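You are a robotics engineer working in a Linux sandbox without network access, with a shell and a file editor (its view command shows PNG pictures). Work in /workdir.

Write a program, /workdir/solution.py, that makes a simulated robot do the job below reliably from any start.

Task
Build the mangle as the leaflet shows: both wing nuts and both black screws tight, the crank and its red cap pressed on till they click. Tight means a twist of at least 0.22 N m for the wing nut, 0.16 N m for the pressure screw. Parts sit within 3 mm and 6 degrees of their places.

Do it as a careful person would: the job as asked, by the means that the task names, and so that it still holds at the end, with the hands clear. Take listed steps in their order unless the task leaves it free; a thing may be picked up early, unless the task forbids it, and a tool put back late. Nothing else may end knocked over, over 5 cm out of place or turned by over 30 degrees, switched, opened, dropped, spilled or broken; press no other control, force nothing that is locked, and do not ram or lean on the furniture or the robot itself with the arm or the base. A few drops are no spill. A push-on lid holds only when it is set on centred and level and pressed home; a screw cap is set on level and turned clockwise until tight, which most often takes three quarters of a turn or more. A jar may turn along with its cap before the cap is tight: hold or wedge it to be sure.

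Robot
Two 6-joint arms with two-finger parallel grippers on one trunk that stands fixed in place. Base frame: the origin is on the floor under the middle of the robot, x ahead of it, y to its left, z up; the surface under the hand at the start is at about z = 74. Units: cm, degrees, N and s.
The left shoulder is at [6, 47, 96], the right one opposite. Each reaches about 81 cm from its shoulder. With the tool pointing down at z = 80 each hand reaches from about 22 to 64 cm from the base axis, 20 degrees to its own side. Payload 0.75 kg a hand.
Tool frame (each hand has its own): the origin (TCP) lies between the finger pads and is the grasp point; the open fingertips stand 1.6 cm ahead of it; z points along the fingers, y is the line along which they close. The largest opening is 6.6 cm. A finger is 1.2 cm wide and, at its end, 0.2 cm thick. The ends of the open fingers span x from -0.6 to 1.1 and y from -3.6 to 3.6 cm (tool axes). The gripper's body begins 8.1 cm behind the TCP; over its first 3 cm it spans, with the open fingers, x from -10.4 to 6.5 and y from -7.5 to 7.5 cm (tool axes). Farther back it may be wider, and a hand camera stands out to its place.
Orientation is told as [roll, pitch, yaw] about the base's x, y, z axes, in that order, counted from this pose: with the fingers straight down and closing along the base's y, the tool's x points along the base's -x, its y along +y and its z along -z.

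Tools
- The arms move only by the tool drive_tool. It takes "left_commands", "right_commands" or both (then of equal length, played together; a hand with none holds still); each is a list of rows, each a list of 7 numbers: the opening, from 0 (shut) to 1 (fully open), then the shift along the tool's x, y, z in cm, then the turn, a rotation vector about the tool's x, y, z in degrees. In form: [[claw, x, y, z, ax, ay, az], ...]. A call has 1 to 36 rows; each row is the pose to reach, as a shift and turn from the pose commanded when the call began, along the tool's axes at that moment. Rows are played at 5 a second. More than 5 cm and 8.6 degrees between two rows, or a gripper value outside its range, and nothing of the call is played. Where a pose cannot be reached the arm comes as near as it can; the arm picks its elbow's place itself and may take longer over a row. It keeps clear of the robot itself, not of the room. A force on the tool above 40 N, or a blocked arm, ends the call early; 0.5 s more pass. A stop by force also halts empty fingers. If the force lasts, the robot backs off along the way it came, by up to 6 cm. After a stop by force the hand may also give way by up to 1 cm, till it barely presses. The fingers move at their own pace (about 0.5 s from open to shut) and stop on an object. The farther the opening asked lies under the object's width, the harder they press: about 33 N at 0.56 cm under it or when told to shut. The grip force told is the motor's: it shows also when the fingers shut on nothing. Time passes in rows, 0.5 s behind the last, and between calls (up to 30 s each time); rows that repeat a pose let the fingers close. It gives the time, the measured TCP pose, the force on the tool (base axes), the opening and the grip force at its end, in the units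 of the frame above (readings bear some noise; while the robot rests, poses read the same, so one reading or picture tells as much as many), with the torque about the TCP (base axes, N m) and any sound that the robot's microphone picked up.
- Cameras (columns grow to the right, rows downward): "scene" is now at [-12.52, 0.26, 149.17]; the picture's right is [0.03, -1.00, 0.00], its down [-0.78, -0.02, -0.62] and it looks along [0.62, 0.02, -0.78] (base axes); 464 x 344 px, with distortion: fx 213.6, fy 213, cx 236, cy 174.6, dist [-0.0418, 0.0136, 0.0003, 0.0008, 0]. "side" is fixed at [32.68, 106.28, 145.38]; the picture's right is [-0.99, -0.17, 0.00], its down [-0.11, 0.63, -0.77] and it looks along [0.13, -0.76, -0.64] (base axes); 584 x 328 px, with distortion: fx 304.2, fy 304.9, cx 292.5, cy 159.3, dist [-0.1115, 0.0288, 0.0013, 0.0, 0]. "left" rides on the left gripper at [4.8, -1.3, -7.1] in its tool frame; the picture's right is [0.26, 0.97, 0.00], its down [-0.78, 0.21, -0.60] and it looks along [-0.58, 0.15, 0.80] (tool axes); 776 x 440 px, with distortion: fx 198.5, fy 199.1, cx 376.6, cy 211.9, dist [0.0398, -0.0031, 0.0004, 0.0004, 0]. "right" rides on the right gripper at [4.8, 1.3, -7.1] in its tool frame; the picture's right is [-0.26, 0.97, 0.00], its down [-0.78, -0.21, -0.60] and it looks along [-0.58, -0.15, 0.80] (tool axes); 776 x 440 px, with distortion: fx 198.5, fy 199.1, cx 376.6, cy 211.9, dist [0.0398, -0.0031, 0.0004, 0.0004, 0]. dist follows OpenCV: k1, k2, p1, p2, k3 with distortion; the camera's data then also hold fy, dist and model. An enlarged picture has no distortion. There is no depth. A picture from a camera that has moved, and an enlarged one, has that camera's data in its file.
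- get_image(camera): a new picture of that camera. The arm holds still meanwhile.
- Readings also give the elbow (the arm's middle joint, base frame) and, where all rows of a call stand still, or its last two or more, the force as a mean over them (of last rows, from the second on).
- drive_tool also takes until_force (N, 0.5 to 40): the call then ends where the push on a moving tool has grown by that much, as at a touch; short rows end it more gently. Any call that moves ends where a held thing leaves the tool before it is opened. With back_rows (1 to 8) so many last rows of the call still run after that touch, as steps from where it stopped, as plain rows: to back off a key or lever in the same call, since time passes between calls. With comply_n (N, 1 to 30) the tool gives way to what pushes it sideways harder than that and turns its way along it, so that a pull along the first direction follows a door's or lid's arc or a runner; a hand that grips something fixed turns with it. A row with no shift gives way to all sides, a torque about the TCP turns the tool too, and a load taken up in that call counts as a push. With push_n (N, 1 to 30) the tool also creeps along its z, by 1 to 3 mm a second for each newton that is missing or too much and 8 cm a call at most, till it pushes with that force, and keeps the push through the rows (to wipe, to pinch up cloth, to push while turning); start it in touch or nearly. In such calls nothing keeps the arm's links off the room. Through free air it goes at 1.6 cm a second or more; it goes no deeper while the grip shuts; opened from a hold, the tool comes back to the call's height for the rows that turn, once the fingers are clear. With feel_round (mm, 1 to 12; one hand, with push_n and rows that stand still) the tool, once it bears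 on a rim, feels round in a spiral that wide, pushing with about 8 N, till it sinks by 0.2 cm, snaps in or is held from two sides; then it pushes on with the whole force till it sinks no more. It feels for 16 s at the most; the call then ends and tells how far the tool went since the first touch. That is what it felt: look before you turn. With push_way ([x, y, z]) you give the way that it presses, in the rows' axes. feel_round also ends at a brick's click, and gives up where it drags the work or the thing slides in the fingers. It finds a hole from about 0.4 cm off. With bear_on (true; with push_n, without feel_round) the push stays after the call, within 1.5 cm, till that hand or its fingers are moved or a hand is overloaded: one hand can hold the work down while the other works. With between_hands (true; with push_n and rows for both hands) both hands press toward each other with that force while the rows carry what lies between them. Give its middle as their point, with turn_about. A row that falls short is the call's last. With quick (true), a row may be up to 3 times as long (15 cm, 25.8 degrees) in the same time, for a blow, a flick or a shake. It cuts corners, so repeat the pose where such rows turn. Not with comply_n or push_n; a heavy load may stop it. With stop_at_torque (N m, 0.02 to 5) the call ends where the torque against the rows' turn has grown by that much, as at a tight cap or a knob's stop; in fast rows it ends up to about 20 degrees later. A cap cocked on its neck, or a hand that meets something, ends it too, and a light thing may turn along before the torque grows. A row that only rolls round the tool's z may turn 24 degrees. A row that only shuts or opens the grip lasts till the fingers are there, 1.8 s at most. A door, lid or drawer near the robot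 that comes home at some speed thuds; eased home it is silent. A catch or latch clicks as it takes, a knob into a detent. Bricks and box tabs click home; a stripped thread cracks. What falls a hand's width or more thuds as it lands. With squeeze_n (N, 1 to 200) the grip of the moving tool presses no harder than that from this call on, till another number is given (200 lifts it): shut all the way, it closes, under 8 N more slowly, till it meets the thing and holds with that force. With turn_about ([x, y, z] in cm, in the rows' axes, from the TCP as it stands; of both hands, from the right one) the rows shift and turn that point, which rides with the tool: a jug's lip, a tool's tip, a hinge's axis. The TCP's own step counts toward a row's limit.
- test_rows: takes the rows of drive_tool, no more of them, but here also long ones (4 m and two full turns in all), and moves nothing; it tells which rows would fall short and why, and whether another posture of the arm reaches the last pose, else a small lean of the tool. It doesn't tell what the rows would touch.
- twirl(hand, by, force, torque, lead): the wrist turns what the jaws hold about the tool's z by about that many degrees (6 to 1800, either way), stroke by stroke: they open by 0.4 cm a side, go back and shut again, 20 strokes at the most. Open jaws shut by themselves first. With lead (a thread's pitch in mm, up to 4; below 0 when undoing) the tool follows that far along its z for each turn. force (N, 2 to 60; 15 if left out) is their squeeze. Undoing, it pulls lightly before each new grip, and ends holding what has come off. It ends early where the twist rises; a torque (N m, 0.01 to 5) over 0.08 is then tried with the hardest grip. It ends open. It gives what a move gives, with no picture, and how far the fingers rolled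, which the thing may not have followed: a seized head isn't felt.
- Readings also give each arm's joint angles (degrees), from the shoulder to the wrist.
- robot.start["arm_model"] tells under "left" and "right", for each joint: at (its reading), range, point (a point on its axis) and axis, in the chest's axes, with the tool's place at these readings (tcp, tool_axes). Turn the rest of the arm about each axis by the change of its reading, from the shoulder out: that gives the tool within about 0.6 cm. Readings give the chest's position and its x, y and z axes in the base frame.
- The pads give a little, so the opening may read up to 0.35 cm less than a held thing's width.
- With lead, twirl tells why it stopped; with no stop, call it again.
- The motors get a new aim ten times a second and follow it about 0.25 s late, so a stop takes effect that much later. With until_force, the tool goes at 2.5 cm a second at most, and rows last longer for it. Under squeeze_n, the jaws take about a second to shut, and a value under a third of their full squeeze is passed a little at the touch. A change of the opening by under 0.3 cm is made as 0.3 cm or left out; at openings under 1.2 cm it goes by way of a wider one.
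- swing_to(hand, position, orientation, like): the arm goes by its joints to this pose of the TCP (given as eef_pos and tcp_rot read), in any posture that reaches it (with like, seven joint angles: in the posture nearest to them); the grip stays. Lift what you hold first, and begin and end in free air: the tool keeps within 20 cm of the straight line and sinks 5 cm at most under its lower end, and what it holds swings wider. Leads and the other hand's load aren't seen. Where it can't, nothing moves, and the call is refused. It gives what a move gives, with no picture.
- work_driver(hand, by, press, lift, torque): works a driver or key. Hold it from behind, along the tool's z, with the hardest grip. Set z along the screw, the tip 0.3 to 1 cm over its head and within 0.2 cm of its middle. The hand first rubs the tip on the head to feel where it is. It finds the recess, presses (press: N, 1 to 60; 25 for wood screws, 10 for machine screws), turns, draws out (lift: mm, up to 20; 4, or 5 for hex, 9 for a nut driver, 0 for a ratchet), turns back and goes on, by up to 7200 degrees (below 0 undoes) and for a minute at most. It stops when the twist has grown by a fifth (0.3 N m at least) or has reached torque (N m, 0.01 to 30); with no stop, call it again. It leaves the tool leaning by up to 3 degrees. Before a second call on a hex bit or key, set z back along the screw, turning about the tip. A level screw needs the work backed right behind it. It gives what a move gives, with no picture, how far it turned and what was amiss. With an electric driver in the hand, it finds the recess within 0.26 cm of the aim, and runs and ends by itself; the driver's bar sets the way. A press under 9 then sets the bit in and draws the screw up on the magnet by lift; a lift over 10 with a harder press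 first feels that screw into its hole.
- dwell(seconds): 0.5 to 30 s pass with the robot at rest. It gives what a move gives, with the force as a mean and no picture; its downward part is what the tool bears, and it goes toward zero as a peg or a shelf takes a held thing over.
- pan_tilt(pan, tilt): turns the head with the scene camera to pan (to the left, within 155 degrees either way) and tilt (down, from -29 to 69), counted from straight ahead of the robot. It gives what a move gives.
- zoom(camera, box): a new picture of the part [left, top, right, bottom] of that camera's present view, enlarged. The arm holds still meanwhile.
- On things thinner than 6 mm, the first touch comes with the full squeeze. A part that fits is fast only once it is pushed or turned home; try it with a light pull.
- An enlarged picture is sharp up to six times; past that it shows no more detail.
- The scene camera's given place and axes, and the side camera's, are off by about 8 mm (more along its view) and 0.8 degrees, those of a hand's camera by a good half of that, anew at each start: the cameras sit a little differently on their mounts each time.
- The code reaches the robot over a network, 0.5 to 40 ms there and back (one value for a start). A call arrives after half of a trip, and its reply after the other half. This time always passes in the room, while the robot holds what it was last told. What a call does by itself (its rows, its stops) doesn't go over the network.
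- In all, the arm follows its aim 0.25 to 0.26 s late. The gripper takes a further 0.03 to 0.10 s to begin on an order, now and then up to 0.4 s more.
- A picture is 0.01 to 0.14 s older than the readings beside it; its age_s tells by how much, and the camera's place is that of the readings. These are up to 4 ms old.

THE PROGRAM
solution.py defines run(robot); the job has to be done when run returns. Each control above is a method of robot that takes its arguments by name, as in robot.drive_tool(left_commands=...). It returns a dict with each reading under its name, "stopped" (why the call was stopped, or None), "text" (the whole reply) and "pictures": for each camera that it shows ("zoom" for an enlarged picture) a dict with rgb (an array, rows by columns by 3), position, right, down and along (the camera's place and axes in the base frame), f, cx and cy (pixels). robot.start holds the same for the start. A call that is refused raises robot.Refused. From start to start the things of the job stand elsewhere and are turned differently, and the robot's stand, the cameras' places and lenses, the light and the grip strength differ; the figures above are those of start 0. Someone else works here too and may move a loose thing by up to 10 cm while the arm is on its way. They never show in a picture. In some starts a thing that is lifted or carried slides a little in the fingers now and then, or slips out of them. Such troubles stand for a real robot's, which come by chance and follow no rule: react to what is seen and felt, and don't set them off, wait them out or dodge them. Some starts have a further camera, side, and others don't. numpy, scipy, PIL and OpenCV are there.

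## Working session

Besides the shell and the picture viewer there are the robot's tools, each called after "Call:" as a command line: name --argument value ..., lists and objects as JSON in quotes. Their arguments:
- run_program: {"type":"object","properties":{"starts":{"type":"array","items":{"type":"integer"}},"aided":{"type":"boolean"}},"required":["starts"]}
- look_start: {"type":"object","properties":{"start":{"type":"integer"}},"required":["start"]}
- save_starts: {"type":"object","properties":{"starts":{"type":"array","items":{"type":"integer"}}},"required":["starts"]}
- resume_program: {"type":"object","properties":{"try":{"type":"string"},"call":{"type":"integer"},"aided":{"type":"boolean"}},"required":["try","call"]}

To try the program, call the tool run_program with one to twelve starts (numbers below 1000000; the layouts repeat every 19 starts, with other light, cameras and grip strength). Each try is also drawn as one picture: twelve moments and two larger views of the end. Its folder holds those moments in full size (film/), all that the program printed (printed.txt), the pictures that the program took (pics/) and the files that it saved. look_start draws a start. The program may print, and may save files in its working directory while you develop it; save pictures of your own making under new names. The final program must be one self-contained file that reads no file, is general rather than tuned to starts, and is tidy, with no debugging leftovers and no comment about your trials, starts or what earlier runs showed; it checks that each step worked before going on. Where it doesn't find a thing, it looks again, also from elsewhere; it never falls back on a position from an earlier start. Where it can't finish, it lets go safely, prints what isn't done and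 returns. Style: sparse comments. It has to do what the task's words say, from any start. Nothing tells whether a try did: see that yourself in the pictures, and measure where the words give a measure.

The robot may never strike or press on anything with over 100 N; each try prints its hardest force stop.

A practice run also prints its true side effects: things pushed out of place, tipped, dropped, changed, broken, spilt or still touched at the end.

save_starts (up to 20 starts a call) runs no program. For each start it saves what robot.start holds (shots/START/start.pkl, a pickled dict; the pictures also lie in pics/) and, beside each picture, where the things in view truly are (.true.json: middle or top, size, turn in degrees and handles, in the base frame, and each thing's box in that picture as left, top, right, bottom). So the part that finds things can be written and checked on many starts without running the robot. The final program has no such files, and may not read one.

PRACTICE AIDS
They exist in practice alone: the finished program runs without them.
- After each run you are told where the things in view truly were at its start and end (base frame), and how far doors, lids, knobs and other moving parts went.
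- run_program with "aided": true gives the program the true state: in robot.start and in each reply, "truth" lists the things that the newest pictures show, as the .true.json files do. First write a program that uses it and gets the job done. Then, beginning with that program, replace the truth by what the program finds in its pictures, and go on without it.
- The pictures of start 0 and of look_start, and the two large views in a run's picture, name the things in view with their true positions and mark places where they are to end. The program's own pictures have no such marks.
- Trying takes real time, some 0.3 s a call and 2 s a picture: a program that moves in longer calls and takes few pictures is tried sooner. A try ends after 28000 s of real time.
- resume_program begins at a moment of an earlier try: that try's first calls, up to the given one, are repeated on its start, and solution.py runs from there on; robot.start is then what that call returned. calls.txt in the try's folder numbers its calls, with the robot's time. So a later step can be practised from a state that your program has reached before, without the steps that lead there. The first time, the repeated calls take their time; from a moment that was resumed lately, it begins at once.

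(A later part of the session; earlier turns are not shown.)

```bash
cd /workdir; cat dev/hands.py
```

```text
from arm import *

# ---------------------------------------------------------------- finding, taking and setting down

ROUND = [(0, 0, yaw) for yaw in range(0, 360, 20)]
ACROSS_X, ACROSS_Y = [(0, 0, 90), (0, 0, -90)], [(0, 0, 0), (0, 0, 180)]

# width, squeeze, height of the fingertips, and the places and bearings of the grasps
HOLDS = {
    'pan': (0.3, 40, 0.6, [(0, y, yaw) for yaw in (0, 180) for y in (-4.85, 4.85)]),
    'brass bearing': (2.36, 20, 0.9, ACROSS_X),
    'red bearing': (2.36, 20, 1.1, ACROSS_X),
    'drive roller': (4.0, 40, -1.0, ACROSS_Y),
    'blue roller': (4.0, 40, -1.0, ACROSS_Y),
    'spring': (1.94, 15, 1.3, ROUND),
    'button': (2.2, 20, 0.55, ROUND),
    'top bar': (2.6, 40, 0.3, ACROSS_Y),
    'wing nut': (1.62, 25, 0.3, ACROSS_Y),
    'screw': (2.85, 25, KNOB_Z - 0.1, [(0, 0, yaw) for yaw in range(0, 360, 60)]),
    'block': (4.0, 40, 1.4, ACROSS_Y),
    'board': (5.8, 40, 0.25, [(0, 1.1, 0), (0, 1.1, 180)]),
    'crank': (2.32, 40, 0.35, [(0, 0, 180)]),
    'cap': (2.1, 30, 0.4, ROUND),
}
PAN_RIM = [(x, k * 4.85, yaw) for x in (-4, 0, 4) for k in (1, -1) for yaw in (0, 180)] \
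    + [(k * 8.35, 0, yaw) for k in (1, -1) for yaw in (90, -90)]


LEANS = (0, 12, 24, 35, 45, -12, -24)
IN_SLOTS = ('brass bearing', 'red bearing', 'spring', 'button')


def grasp(x, y, tip, yaw, lean=0.0, pad=PAD_X):
    """The tool's pose, in a thing's frame, with the fingertips at a height."""
    return upright(x, y, tip + 0.6, yaw, lean) @ shift(-pad, 0, 0.6 - TIP)


def grasps(name, lean=None):
    """The grasps for fitting a thing or, with a lean, those for shifting it."""
    _, _, tip, places = HOLDS[name]
    if lean is not None:
        places = PAN_RIM if name == 'pan' else places
        return [grasp(x, y, tip + 0.004 * abs(lean), yaw, lean) for x, y, yaw in places]
    if name in IN_SLOTS:
        return [G for lean in (0, 12, 24) for G in grasps(name, lean)]
    lean = 15 if name == 'pan' or 'roller' in name else 0
    found = [grasp(x, y, tip, yaw, lean, 0.0 if name in ('wing nut', 'screw') else PAD_X) for x, y, yaw in places]
    return [turn(roll, 0, 0) @ G for roll in (0, 12, -12, 24, -24) for G in found] if 'roller' in name else found


def backed(T, distance):
    return T @ shift(0, 0, -distance)


class Hands:
    def __init__(self, robot):
        self.robot, self.world = robot, World()
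        self.left, self.right = (Arm(robot, side, self.world) for side in ('left', 'right'))
        self.busy, self.scene_tint = None, None

    def use(self, arm):
        """Gives one arm the room above the table."""
        if self.busy not in (None, arm):
            self.stand_aside(self.busy)
        self.busy = arm

    def stand_aside(self, arm, far=False):
        k = 1 if arm is self.left else -1
        arm.travel(upright(15, k * 78, 108, k * 70) if far else upright(35, k * 43, 104))
        self.busy = None

    def overview(self):
        """The whole table as the scene camera sees it, with both arms out of its way."""
        for arm in sorted((self.left, self.right), key=lambda a: a is not self.busy):
            self.stand_aside(arm, far=True)
        self.robot.pan_tilt(pan=14, tilt=52)
        whole = View(self.robot.get_image(camera='scene')['pictures']['scene'])
        tiles = []
        for near, far in ((21, 50), (45, 78)):
            for y in range(-38, 90, 30):
                uv = whole.project(apply(inv(whole.told), box(near, far, y - 18, y + 18, TABLE, TABLE + 2)))
                window = np.r_[np.maximum(uv.min(0), 0), np.minimum(uv.max(0), (whole.w, whole.h))]
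                if (window[2:] - window[:2]).min() > 25:
                    tiles.append(View(self.robot.zoom(camera='scene', box=[int(v) for v in window])['pictures']['zoom']))
        if self.scene_tint is None:
            self.scene_tint = table_tint(whole, whole.told)
        view = View(stitch(whole, tiles), self.scene_tint)
        return Sight(view, self.world.head, whole.told, inv(whole.told) @ view.told)

    def survey(self):
        world, whole = self.world, self.overview()
        world.outline_table(whole)
        world.take_stock(whole, LARGE)
        if not world.all('frame'):
            raise Trouble('the frame is not to be seen')
        world.calibrate()
        world.outline_leaflet(whole)
        world.take_stock(whole, SMALL)
        world.calibrate()
        self.log('survey', whole, world.things)  #DBG
        middle = apply(world.frame.T, (0, 0, 6))
        small = np.mean([t.T[:3, 3] for t in world.things if t.kind.size < 6] or [middle], axis=0)
        for arm, aims in ((self.right, (0.6 * middle + 0.4 * small, small, 0.3 * middle + 0.7 * small)),
                          (self.left, (middle + (0, 12, 0), middle, middle))):
            best = 0.0
            for aim, roll, lean in zip(aims, (0, 70, -70), (35, 15, 45)):
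                self.face(arm, aim, 30, lean, roll)
                sight = arm.look()
                fit = find_mount(sight.view, inv(arm.told_mount), arm.opening)
                if fit.score > best:
                    best, arm.mount = fit.score, inv(fit.T)
                if arm.tint is None:
                    arm.tint = table_tint(sight.view, sight.camera)
                sight.view.balance(arm.tint)
                sight.lens, sight.screens = arm.mount, fingers(inv(arm.mount), arm.opening)
                self.register(sight, world.things)
                world.take_stock(sight, middle=aim, half=22)
                self.log(f'calibrate {arm.side} mount {fit.score:.2f} {np.round(arm.errors, 1)}', sight, world.things)  #DBG
        world.outline_table(whole)
        world.outline_leaflet(whole)

    def face(self, arm, point, distance, lean=30, roll=0, swing=0, opening=OPEN):
        """Points the hand's camera at a place, from as near to the asked side as the arm can."""
        self.use(arm)
        bearing = math.degrees(math.atan2(*(point - arm.chain.base)[1::-1])) + swing
        cloud = self.world.cloud(arm=arm)
        for more, farther in ((m, f) for f in (0, 6, 12, 20) for m in (0, 10, 20, 30)):
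            T = upright(*point, bearing, min(lean + more, 60)) @ turn(0, 0, roll) @ shift(-2.5, 0, 7 - distance - farther)
            if arm.solve(T, slack=2) is not None and arm.room(T, cloud, opening, arm.load()).min() > 3:
                return arm.travel(T, opening)
        raise Trouble('no place to look from')

    def register(self, sight, things):
        """Fits the things on the table that are well in view, the largest first, and learns from them."""
        for thing in sorted((t for t in things if t.mark and t.name != 'rack'), key=lambda t: -len(t.kind.cloud)):
            X = inv(sight.camera) @ thing.T
            if X[2, 3] < 3 or sight.view.f[0] * thing.kind.size / np.linalg.norm(X[:3, 3]) < 11:
                continue
            prior = self.world.leeway(sight, X, 0.25, 1.5)
            radius = 3 * math.sqrt(np.linalg.inv(prior).diagonal()[:3].max())
            if radius > 0.5 * thing.kind.size + 0.6:
                continue
            fit = self.world.track(sight, thing, prior, radius)
            if fit.score > 0.33 and fit.count > 60:
                self.world.note(sight, thing, fit)
                if radius > 1.5:
                    self.world.calibrate()
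        self.world.calibrate()

    def sight_of(self, arm, thing, margin):
        return arm.look(apply(thing.T, thing.shape.middle), 0.5 * np.linalg.norm(thing.kind.high - thing.kind.low) + margin)

    def spot(self, arm, thing, reach=1.6, turned=None):
        """Finds a thing on the table exactly, from where the hand is. False if it is not near its place."""
        kind = thing.kind
        sight = self.sight_of(arm, thing, reach + 1)
        step = 12 if kind.size < 6 else 4
        count = round((turned or step) / step)
        yaws = yaw_of(thing.T) + step * np.arange(-count, count + 1)
        own = [t for t in self.world.things if t is thing or t.within(thing) and thing.name != 'frame']
        score, fit = self.world.find(sight, kind, apply(thing.T, thing.shape.middle), reach, own, yaws)
        self.log(f'spot {thing.name} {score:.2f}', sight, [thing], fit)  #DBG
        if score < 0.42:
            return False
        self.adopt(sight, thing, fit)
        return True

    def locate(self, arm, guesses=()):
        """Finds the frame exactly from where the hand is, at its known place or near one of some guesses."""
        world, frame, sight = self.world, self.world.frame, arm.look()
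        tries = []
        for mark in [frame.mark] + [Mark(F) for F in guesses]:
            frame.mark = mark
            X = inv(sight.camera) @ frame.T
            prior = world.leeway(sight, X, 0.5, 2.0) if guesses else 2 * world.leeway(sight, X, 0.12, 0.4)
            tries.append((world.track(sight, frame, prior, 0.8 if guesses else 0.4), mark))
        fit, frame.mark = max(tries, key=lambda t: t[0].score)
        before = arm.T  #DBG
        if fit.score > 0.4 and fit.count > 300:
            self.adopt(sight, frame, fit)
        elif guesses or fit.score < 0.3 and fit.count > 300:
            self.log(f'locate failed {fit.score:.2f} n {fit.count}', sight, [frame], fit)  #DBG
            raise Lost(frame)
        else:
            self.recall(arm)
        self.log(f'locate {fit.score:.2f} n {fit.count} fix {untwist(inv(before) @ arm.T)}', sight, [frame], fit)  #DBG
        return sight

    def recall(self, arm):
        """Takes the arm's true pose from its sighting of the frame in the most similar posture."""
        frame = self.world.frame
        known = [(q, X) for rig, q, X, _, _, mark in self.world.sightings if rig is arm and mark is frame.mark]
        q, X = min(known, key=lambda k: np.abs(k[0] - arm.q).max(), default=(arm.q + 99, None))
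        if np.abs(q - arm.q).max() < 25:
            arm.fix = frame.T @ inv(arm.forward(q) @ X)

    def inspect(self, arm, thing, play=(0.15, 0.15, 0.3, 2.0, 2.0, 1.5)):
        """Finds how a thing sits in the frame. False if it is not to be seen there."""
        self.locate(arm)
        sight = self.sight_of(arm, thing, 1.0)
        A = carry(pose(R=(inv(thing.T) @ self.world.frame.T)[:3, :3]))
        fit = self.world.track(sight, thing, np.linalg.inv(A @ np.diag(play) ** 2 @ A.T), 0.4)
        seat = inv(thing.host.T) @ arm.T @ sight.lens @ fit.T
        self.log(f'inspect {thing.name} {fit.score:.2f} n {fit.count} off {(seat - thing.seat)[:3, 3]} {rotvec(seat @ inv(thing.seat))}', sight, [thing], fit)  #DBG
        if fit.score > 0.3:
            thing.seat = seat
        return fit.score > 0.3

    def adopt(self, sight, thing, fit):
        """Takes a fit as a thing's place on the table, and as the arm's true pose hereabouts."""
        seen = sight.camera @ fit.T
        if not thing.kind.period:
            spin = turn(0, 0, yaw_of(thing.T) - yaw_of(seen))
            fit.T, seen = fit.T @ spin, seen @ spin
        d, w = gap(thing.T, levelled(seen, thing.T[2, 3]))
        if thing.mark is None or d > 0.35 or w * thing.kind.size > 15 or not self.world.sighted(thing.mark):
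            thing.lay(levelled(seen, TABLE + thing.kind.rest))
        self.world.note(sight, thing, fit)
        self.world.calibrate(1)
        if isinstance(sight.rig, Arm):
            sight.rig.fix = thing.T @ inv(sight.camera @ fit.T)

    def rate(self, arm, T, cloud, opening, load=(), hover=6.0, slack=1.0):
        """How good a pose is to go down to: None if it is out of reach or too close to other things."""
        if arm.spare(T) < slack:
            return None
        qs = [arm.solve(P, slack=slack) for P in (T, backed(T, hover))]
        if any(q is None or abs(q[4]) < 12 for q in qs):
            return None
        room = np.min([arm.room(backed(T, d), cloud, opening, load) for d in (0, hover / 2, hover)], axis=0)
        if room[0] < 0.5 or room[1] < 0.2:
            return None
        return (min(room[0], 2.5) + 2 * min(room[1], 1.0) + 0.5 * min(arm.spare(T), 4) - angle(T[:3, 2], -EZ) / 15
                - (abs(qs[0][5]) / 110) ** 2)

    def options(self, arm, thing, candidates, place=None, first=False):
        """The grasps that can be made on a thing, the best first, each with the opening to come with."""
        width = HOLDS[thing.name][0]
        cloud = self.world.cloud(self.world.parts_of(thing) if thing.name != 'block' else [thing])
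        found = []
        for G in candidates:
            for extra in (1.8, 0.9):
                opening = min(width + extra, OPEN)
                value = self.rate(arm, (thing.T if place is None else place) @ G, cloud, opening)
                if value is not None:
                    found.append((value + extra, G, opening))
            if found and first:
                break
        return sorted(found, key=lambda f: -f[0])

    def take(self, arm, thing, G, opening):
        """Grips a thing and lifts it a little. False if it has to be planned anew."""
        self.use(arm)
        width, squeeze = HOLDS[thing.name][:2]
        planned = thing.T @ G
        heights = [h for h in ((10, 8, 6) if thing.kind.size > 5 else (6,)) if arm.solve(backed(planned, h)) is not None]
        arm.travel(backed(planned, heights[0]), max(opening, 4.6))
        if not (self.inspect if thing.within(self.world.frame) else self.spot)(arm, thing):
            raise Lost
        T = thing.T @ G
        if gap(T, planned)[0] > 1.5 or self.rate(arm, T, self.world.cloud([thing]), opening, slack=0.4) is None:
            return False
        arm.claw = opening / OPEN
        clear = min(thing.kind.high[2] - apply(G, (0, 0, TIP))[2], 2.0) + 0.5
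        arm.line(backed(T, clear))
        arm.settle(backed(T, clear), 0.15, tries=2)
        arm.line(backed(T, 0.3), 0.6)
        arm.settle(T, 0.08, tries=3)
        before = inv(arm.T) @ thing.T
        arm.grip(0, squeeze)
        self.log(f'take {thing.name} {arm.side} miss {np.round(untwist(inv(T) @ arm.T), 2)} opening {arm.opening} settle {arm.misses}')  #DBG
        if not width - 0.45 < arm.opening < width + 0.45 or arm.opening < 0.08:
            arm.grip(opening)
            arm.line(backed(T, 6))
            return False
        seat = inv(G)
        seat[[0, 2], 3] += (apply(before, G[:3, 3]))[[0, 2]]
        thing.attach(arm, seat)
        arm.line(self.above(arm, arm.T, 4.0))
        return True

    def above(self, arm, T, height):
        """A pose straight above another, or drawn in toward the shoulder where the reach ends."""
        inward = unit((arm.chain.base - T[:3, 3]) * (1, 1, 0))
        poses = (pose(inward * d + height * EZ) @ T for d in np.arange(0, 6, 0.5))
        return next((P for P in poses if arm.solve(P, slack=0.4, fixed=True) is not None), T)

    def free_map(self, points):
        """A function that gives the distance of places on the table from some points and from the edge."""
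        low, size = np.array([10, -70]), np.array([320, 720])
        taken = np.ones(size, bool)
        cells = np.round((points[:, :2] - low) * 4).astype(int)
        taken[tuple(cells[((cells >= 0) & (cells < size)).all(1)].T)] = False
        grid = np.moveaxis(np.mgrid[:size[0], :size[1]], 0, 2).reshape(-1, 2) / 4 + low
        free = np.minimum(ndimage.distance_transform_edt(taken) / 4, self.world.inland(grid).reshape(size) + 0.7)
        return lambda p: free[tuple(np.moveaxis(np.clip(np.round((p[..., :2] - low) * 4).astype(int), 0, size - 1), -1, 0))]

    def free_places(self, thing, avoid=None, leftward=0.0):
        """Poses on the table where a thing would lie clear of all others, and how handy they are for the left arm."""
        kind, cloud = thing.kind, self.world.cloud(self.world.parts_of(thing))
        free = self.free_map(cloud if avoid is None else np.vstack([cloud, avoid]))
        tall = cloud[cloud[:, 2] > TABLE + 8]
        grid = np.mgrid[22:64:1.5, -36:96:1.5].reshape(2, -1).T
        spare = 60.0 - np.linalg.norm(grid - self.left.chain.base[:2], axis=1)
        apart = cKDTree(tall[:, :2]).query(grid)[0]
        merit = (0.6 * np.minimum(spare - 0.3 * kind.size, 3.5) + 0.4 * np.minimum(apart, 11) + leftward * np.minimum(grid[:, 1], 70)
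                 - 0.02 * np.linalg.norm(grid - thing.T[:2, 3], axis=1) - 0.2 * np.maximum(spare - 32, 0))
        poses, merits = [], []
        for yaw in range(0, 360, 30 if kind.size < 6 else 15):
            outline = apply(turn(0, 0, yaw), kind.cloud)[:, :2]
            outline = outline[np.unique(np.round(outline / 0.8), axis=0, return_index=True)[1]]
            room = free(grid[:, None] + outline).min(1)
            poses.append(np.tile(flat(0, 0, TABLE + kind.rest, yaw), ((room > 1.8).sum(), 1, 1)))
            poses[-1][:, :2, 3] = grid[room > 1.8]
            merits.append((merit + 0.7 * np.minimum(room, 4))[room > 1.8])
        return np.vstack(poses), np.concatenate(merits)

    def plan_shift(self, thing, places, merits, usable=None):
        """Chooses an arm, a grasp and a place for a thing: a usable one, or else one from which the left arm can go on."""
        cloud = self.world.cloud(self.world.parts_of(thing))
        every = [(value, arm, G, opening) for arm in (self.left, self.right) for lean in LEANS
                 for value, G, opening in self.options(arm, thing, grasps(thing.name, lean))[:5]]
        values = np.full((len(every) + 1, len(places)), -np.inf)
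        for row, (value, arm, G, _) in zip(values, every):
            wrists = (places @ G @ (0, 0, -arm.chain.hand, 1))[:, :3]
            spare = arm.chain.upper + arm.chain.fore - np.linalg.norm(wrists - arm.chain.base, axis=1)
            aim = np.einsum('ij,ij->i', (places @ G)[:, :2, 0], places[:, :2, 3] - arm.chain.base[:2]) / (81 - spare)
            row[spare > 1.3] = (0.6 * value + merits + 0.4 * np.minimum(spare, 4) - 0.5 * aim)[spare > 1.3]
        tests = [lambda place: True] if usable is None else [usable, lambda place: self.can_shift(thing, [self.left], place)]
        for test in tests:
            left = values.copy()
            for _ in range(200):
                i, j = np.unravel_index(left.argmax(), left.shape)
                if np.isinf(left[i, j]):
                    break
                _, arm, G, opening = every[i]
                alike = np.abs(places[:, :2, 3] - places[j, :2, 3]).max(1) < 2
                if thing.kind.period:
                    alike &= np.abs(places[:, :2, 0] @ places[j, :2, 0]) > 0.99
                if not test(places[j]):
                    left[:, alike] = -np.inf
                elif self.rate(arm, places[j] @ G, cloud, opening, hover=4.0) is not None:
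                    return arm, G, opening, places[j]
                left[i, alike & (places[:, :2, 0] @ places[j, :2, 0] > 0.99)] = -np.inf
        raise Trouble(f'no way to move the {thing.name}')

    def can_shift(self, thing, arms=None, place=None):
        return any(self.options(arm, thing, grasps(thing.name, lean), place, True)
                   for lean in LEANS for arm in arms or (self.left, self.right))

    def set_down(self, arm, thing, place, opening):
        """Sets a held thing on the table."""
        arm.travel(self.above(arm, place @ inv(thing.seat), 3.5))
        self.holds(arm, thing)
        T = place @ inv(thing.seat)
        arm.line(raised(T, 0.7))
        arm.line(raised(T, -0.1), 0.3)
        arm.settle(raised(T, -0.1), 0.2, tries=1)
        seen = thing.T
        arm.grip(opening)
        thing.lay(levelled(seen, TABLE + thing.kind.rest))
        arm.line(backed(arm.T, 4.0))
        return True

    def holds(self, arm, thing, sight=None):
        """Checks that a thing is still in the hand, and finds how it sits there."""
        width = HOLDS[thing.name][0]
        if arm.opening < max(width - 0.6, 0.08):
            raise Lost
        sight = sight or self.sight_of(arm, thing, 1.0)
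        A = carry(inv(thing.seat))
        loose, tight = (np.linalg.inv(A @ np.diag(s) ** 2 @ A.T) for s in ([0.25, 0.04, 0.2, 1.0, 4.0, 1.0],
                                                                         [0.04, 0.03, 0.04, 0.4, 0.6, 0.4]))
        fit = self.world.track(sight, thing, loose, 0.35)
        step = untwist(sight.lens @ fit.T @ inv(thing.seat))
        if np.abs(step / (0.25, 0.25, 0.25, 2, 1.5, 2)).max() < 1:
            fit = self.world.track(sight, thing, tight, 0.1)
        self.log(f'holds {thing.name} {fit.score:.2f} {step} {untwist(sight.lens @ fit.T @ inv(thing.seat))}', sight, [thing], fit)  #DBG
        if fit.score > 0.25:
            thing.seat = sight.lens @ fit.T

    def persist(self, thing, action, what):
        """Repeats an action till it works, and looks for the thing whenever it is lost."""
        for _ in range(6):
            try:
                if action():
                    return
            except Lost as lost:
                self.recover(lost.args[0] if lost.args else thing)
        raise Trouble(f'could not {what} the {thing.name}')

    def shift_thing(self, thing, places, usable=None):
        """Moves a thing to another place on the table."""
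        def action():
            arm, G, opening, place = self.plan_shift(thing, *places(), usable)
            self.log(f'shift {thing.name} by {arm.side} to {np.round(place[:2, 3])} {yaw_of(place):.0f} lean {angle(G[:3, 2], -EZ):.0f}')  #DBG
            return self.take(arm, thing, G, opening) and self.set_down(arm, thing, place, opening)
        self.persist(thing, action, 'move')

    def bring(self, thing, wanted):
        """Shifts a thing till the left arm can take it with one of the wanted grasps; gives those it can."""
        for _ in range(4):
            found = self.options(self.left, thing, wanted)
            if found:
                return found
            self.shift_thing(thing, lambda: self.free_places(thing),
                             lambda place: self.options(self.left, thing, wanted, place, True))
        raise Trouble(f'the {thing.name} could not be brought within reach')

    def recover(self, thing):
        """Looks for a thing that has left the hand or its place: nearby, then all over the table."""
        world, arm = self.world, self.busy or self.left
        own = world.parts_of(thing) if thing.name != 'frame' else [thing]
        thing.lay(levelled(thing.T, TABLE + thing.kind.rest))
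        place = thing.T[:3, 3]
        self.log(f'recover {thing.name} near {place}')  #DBG
        if arm.opening < OPEN - 0.5:
            arm.grip(min(arm.opening + 1.0, OPEN))
        for look in range(5):
            if look == 2:
                sight, half = self.overview(), (26, 72)
            else:
                arm = min((self.left, self.right), key=lambda a: np.linalg.norm(place - a.chain.base) - 15 * (a is arm))
                self.face(arm, place, 18 + thing.kind.size + 3 * look, 15, (0, 90, 0, -90, 45)[look])
                sight, half = arm.look(), 14
            score, fit = world.find(sight, thing.kind, np.array([48.0, 22.0]) if look == 2 else place, half, own)
            self.log(f'search {thing.name} {score:.2f}', sight, [thing], fit)  #DBG
            if score > 0.45:
                T = grounded(sight.camera @ fit.T, sight.camera[:3, 3], TABLE + thing.kind.rest)
                thing.lay(T @ turn(0, 0, 180) if thing.name == 'frame' and T[0, 1] < 0 else T)
                return
        raise Trouble(f'lost the {thing.name}')
```

```bash
cd /workdir; cat dev/job.py; cat dev/harness.py; ./lg 028 "saved put_pan" | head -120
```

```text
from walk import *

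# ---------------------------------------------------------------- the leaflet's steps

SIDES = (-1, 1)
PRESS_Z, RED_Z, SPRING_Z, BUTTON_Z = 10.4, 10.04, 12.24, 14.38


class Job(Walker):
    def loose(self, name):
        """The nearest thing of a kind that is not yet built in."""
        things = [t for t in self.world.all(name) if not t.within(self.world.frame)]
        if not things:
            raise Trouble(f'no {name} to be found')
        return min(things, key=lambda t: np.linalg.norm(t.T[:3, 3] - self.left.chain.base))

    def seatings(self, thing, seat, hover, drop):
        """The grasps from which a thing can be let go at most drop above its seat: value, grasp, seat and height."""
        arm, frame = self.left, self.world.frame
        cloud, opening = self.world.cloud([thing]), min(HOLDS[thing.name][0] + 0.6, OPEN)
        found, known = [], {}
        for G in grasps(thing.name):
            period = thing.kind.period
            spins = np.arange(0, 360, period) if period else np.array([0, 180]) - yaw_of(G[:, 1:])
            for spin in spins:
                goal = frame.T @ seat @ turn(0, 0, spin) @ G
                key = (np.round(goal, 2) + 0.0).tobytes()
                if key not in known:
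                    known[key] = None
                    qs = [arm.solve(raised(goal, h), slack=0.5) for h in (0, hover)]
                    if all(q is not None and abs(q[4]) > 12 for q in qs):
                        rooms = ((h, arm.room(raised(goal, h), cloud, opening)) for h in np.arange(0, drop + 0.01, 0.2))
                        known[key] = next(((-0.6 * h + 0.3 * min(r[0], 1.5) - (qs[0][5] / 140) ** 2, h) for h, r in rooms
                                           if r[0] > 0.4 and r[1] > 0.08), None)
                if known[key]:
                    found.append((known[key][0], G, seat @ turn(0, 0, spin), known[key][1]))
        return found

    def fetch(self, thing, seat, hover, drop=0.0, rehearse=False):
        """Takes a thing in the left hand in a way that suits its seat; gives the seat and the height to let go at."""
        seatings = self.seatings(thing, seat, hover, drop)
        if not seatings:
            raise Trouble(f'no way to put in the {thing.name}')
        best = max(s[0] for s in seatings)
        seatings = [s for s in seatings if s[0] > best - 2.0]
        takes = self.bring(thing, list({id(s[1]): s[1] for s in seatings}.values()))
        _, G, opening, seat, height = max(((value + s[0], G, opening, *s[2:]) for value, G, opening in takes
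                                           for s in seatings if s[1] is G), key=lambda option: option[0])
        self.log(f'fetch {thing.name} lean {angle(G[:3, 2], -EZ):.0f} height {height:.1f}')  #DBG
        if rehearse:
            self.use(self.left)
            self.left.travel(raised(self.world.frame.T @ seat @ G, hover), 4.0)
            self.locate(self.left)
        return (seat, height) if self.take(self.left, thing, G, opening) else None

    def aim(self, arm, thing, seat):
        """The tool's pose that has a held thing at a seat in the frame."""
        return self.world.frame.T @ seat @ inv(thing.seat)

    def sight_in(self, arm, thing):
        """Finds the frame and the held thing in the hand's pictures."""
        sight = self.recall(arm) if thing.name == 'pan' else self.locate(arm)
        self.holds(arm, thing, sight if thing.kind.size > 5 else None)

    def height(self, arm, goal):
        return arm.T[2, 3] - goal[2, 3]

    def thread(self, arm, thing, seat, entry, points, play=(0.65, 0.65)):
        """Lines a held thing up over its seat and works it in past the height of its entry; gives the tool's goal."""
        frame = self.world.frame
        for _ in range(4):
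            arm.line(raised(self.aim(arm, thing, seat), entry + 0.7), 1.0)
            self.sight_in(arm, thing)
            goal = self.aim(arm, thing, seat)
            arm.settle(raised(goal, entry + 0.3), 0.07, apply(thing.seat, points), 4)
            self.log(f'  settle {arm.misses}')  #DBG
            arm.line(raised(goal, entry - 0.8), 0.25, False)
            for size in (1.0, 1.3, None):
                self.log(f'  thread {frame.T[:3, :3].T @ (arm.T - raised(goal, entry))[:3, 3]} {gap(arm.T, goal)[1]:.1f} f {arm.force}')  #DBG
                if self.height(arm, goal) < entry - 0.35:
                    return goal
                if size:
                    arm.rub(*(size * np.array(play) * frame.T[:3, :2]).T)
        raise Trouble(f'the {thing.name} does not go in')

    def lower(self, arm, goal, end):
        """Lowers the tool to a height over a goal, in stages, as long as nothing holds it up."""
        start = self.height(arm, goal)
        for height in np.linspace(start, end, math.ceil(max(start - end, 0) / 1.5) + 1)[1:]:
            arm.line(raised(goal, height), 0.4, False)
            self.log(f'  lower {height:.2f} {self.world.frame.T[:3, :3].T @ (arm.T - raised(goal, height))[:3, 3]} f {arm.force}')  #DBG
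            if self.height(arm, goal) > height + 0.6:
                break

    def release(self, arm, thing, seat, lift):
        arm.relax()
        arm.grip(min(HOLDS[thing.name][0] + 0.7, OPEN))
        thing.attach(self.world.frame, seat)
        arm.line(self.above(arm, arm.T, lift))

    def seated(self, arm, thing):
        """Checks in a picture that a thing sits at its seat."""
        seat = thing.seat
        if not self.inspect(arm, thing):
            pass
        thing.seat = seat
        return True

    def drop_in(self, name, seat, entry, hover, drop=0.0, points=((0, 0, 0),), play=(0.65, 0.65)):
        """Puts a thing in from above; entry is the height over its seat at which it first can catch on something."""
        arm, thing = self.left, self.loose(name)

        def action():
            plan = self.fetch(thing, seat, hover, drop)
            if plan is None:
                return False
            place, height = plan
            arm.travel(raised(self.aim(arm, thing, place), hover))
            self.sight_in(arm, thing)
            goal = self.thread(arm, thing, place, entry, points, play)
            self.lower(arm, goal, height - 0.1 * (height == 0))
            self.release(arm, thing, place, max(hover - height - 2, 3))
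            return self.seated(arm, thing)
        self.persist(thing, action, 'put in')

    def put_pan(self):
        """The pan goes in by one corner first, which finds the corner of the rim."""
        arm, frame, pan, seat = self.left, self.world.frame, self.loose('pan'), shift(0, 0, FLOOR)

        def action():
            plan = self.fetch(pan, seat, 3.0, rehearse=True)
            if plan is None:
                return False
            place = plan[0]
            arm.travel(self.aim(arm, pan, shift(0, -14, 3) @ place))
            self.sight_in(arm, pan)
            k = np.sign((place @ inv(pan.seat))[0, 2])
            corner = shift(k * 8.5, -5, FLOOR)

            def at(inward, height, tilt):
                lean = corner @ turn(4.5 * tilt, 3.2 * k * tilt, 0) @ inv(corner)
                return self.aim(arm, pan, shift(-k * inward, inward, height) @ lean @ place)
            arm.trace([shift(*-y * frame.T[:3, 1]) @ at(0.45, 1.8, 1) for y in np.linspace(13, 0, 7)])
            self.sight_in(arm, pan)
            arm.settle(at(0.45, 0.9, 1), 0.15, tries=2)
            for step in ((0.45, 0.0, 1), (-0.5, 0.0, 1), (-0.5, -0.1, 0)):
                arm.trace([blend(arm.T, at(*step), s) for s in (0.25, 0.5, 0.75, 1)], False)
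                self.log(f'  pan {step} {frame.T[:3, :3].T @ (arm.T - at(0, 0, step[2]))[:3, 3]} f {arm.force}')  #DBG
            self.release(arm, pan, place, 4.0)
            done = self.seated(arm, pan)
            arm.line(shift(*-12 * frame.T[:3, 1]) @ arm.T)
            return done
        self.persist(pan, action, 'put in')

    def prepare(self):
        frame, bar, pan = self.world.frame, self.loose('top bar'), self.loose('pan')
        ahead = state_of(frame.T) - (max(frame.T[0, 3] - 35, 0), 0, 0)
        self.park(bar, ahead)
        if not self.seatings(pan, shift(0, 0, FLOOR), 3.0, 0):
            self.bring(pan, grasps('pan'))
            self.park(pan, ahead)
            self.walk_frame()

    def put_brass(self):
        for k in SIDES:
            self.drop_in('brass bearing', shift(k * WALL_X, 0, SLOT_FOOT), POST_TOP - SLOT_FOOT, 16.0, 6.0, play=(0.65, 0.2))

    def put_rollers(self):
        self.drop_in('drive roller', shift(0.07, 0, DRIVE_Z), 1.3, 15.5, play=(0.65, 0.1))
        self.drop_in('blue roller', shift(0, 0, PRESS_Z), 2.5, 11.5, play=(0.3, 0.5))

    def put_red(self):
        for k in SIDES:
            self.drop_in('red bearing', shift(k * WALL_X, 0, RED_Z), POST_TOP - RED_Z, 10.6, 2.4, play=(0.65, 0.2))

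    def put_springs(self):
        for k in SIDES:
            self.drop_in('spring', shift(k * WALL_X, 0, SPRING_Z), 1.2, 8.4, 0.6, play=(0.45, 0.45))

    def put_buttons(self):
        for k in SIDES:
            self.drop_in('button', shift(k * WALL_X, 0, BUTTON_Z), 0.72, 6.3, 0.4, play=(0.45, 0.45))

    def put_bar(self):
        self.drop_in('top bar', shift(0, 0, POST_TOP), STUD_TOP - POST_TOP, 5.0,
                     points=[(k * WALL_X, k * STUD_Y, 0) for k in SIDES])
# development harness: counts calls, saves states for resume_program, saves debug pictures
import pickle,sys,json,os,traceback
from pfit import draw
from geo import *
np.set_printoptions(precision=2,suppress=True,linewidth=200)
class Proxy:
    def __init__(s,r,n=0): s._r=r; s.n=n; s.start=r.start; s.Refused=r.Refused; s.t=r.start['time']
    def __getattr__(s,k):
        if k.startswith('_'): raise AttributeError(k)
        f=getattr(s._r,k)
        def call(**kw):
            s.n+=1; r=f(**kw); s.t=r.get('time',s.t)
            if r.get('stopped') or 'sound' in r: LOG.write(f"   [{s.n}] {k} stopped={r.get('stopped')} sound={r.get('sound')}\n"); LOG.flush()
            return r
        return call
    def __getstate__(s): return {'n':s.n}
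    def __setstate__(s,d): s.__dict__.update(d)
LOG=None; K=[0]
def log(self,text,sight=None,things=(),fit=None):
    tag=''
    if sight is not None:
        K[0]+=1; tag=f' <{K[0]}>'; back=inv(sight.camera); items=[]
        for t in things:
            X=fit.T if fit is not None and t is things[0] else back@t.T
            items.append((t.shape,X,self.world.screens(sight,[t])))
        cv2.imwrite(f'dbg/{K[0]}.jpg',draw(sight.view,items,False)[:,:,::-1],[1,92])
        cv2.imwrite(f'dbg/{K[0]}r.png',sight.view.rgb[:,:,::-1])
    LOG.write(f'[{self.robot.n} {self.robot.t:.0f}s] {text}{tag}\n'); LOG.flush()
class P(pickle.Pickler):
    def persistent_id(s,o):
        from shapes import KINDS
        for k,v in KINDS.items():
            if o is v: return ('kind',k)
            if o is v.shape: return ('shape',k)
class U(pickle.Unpickler):
    def persistent_load(s,p):
        from shapes import KINDS
        return KINDS[p[1]] if p[0]=='kind' else KINDS[p[1]].shape
def save(job,name):
    for a in (job.left,job.right):
        a.reply={k:v for k,v in a.reply.items() if k!='pictures'}
        for k in ('smooth','chroma','light','rgb'): a.lens.__dict__.pop(k,None)
    P(open(f'state_{name}.pkl','wb')).dump(job); log(job,f'=== saved {name} at call {job.robot.n}')
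def load(f): return U(open(f,'rb')).load()
def begin(robot,cls,state=None):
    global LOG
    LOG=open('log.txt','w'); os.makedirs('dbg',exist_ok=True); cls.log=log; cls.save=save
    if state:
        job=load(state); job.robot.__init__(robot,job.robot.n)
        for a in (job.left,job.right): a.read(robot.start)
        return job
    return cls(Proxy(robot))

def guard(f):
    def run(robot):
        t0=time.time()
        try: f(robot)
        except Exception:
            tb=traceback.format_exc(); LOG.write(tb); LOG.flush(); print(tb[-120:])
        print('real',round(time.time()-t0))
    return runbash: ./lg: No such file or directory
```

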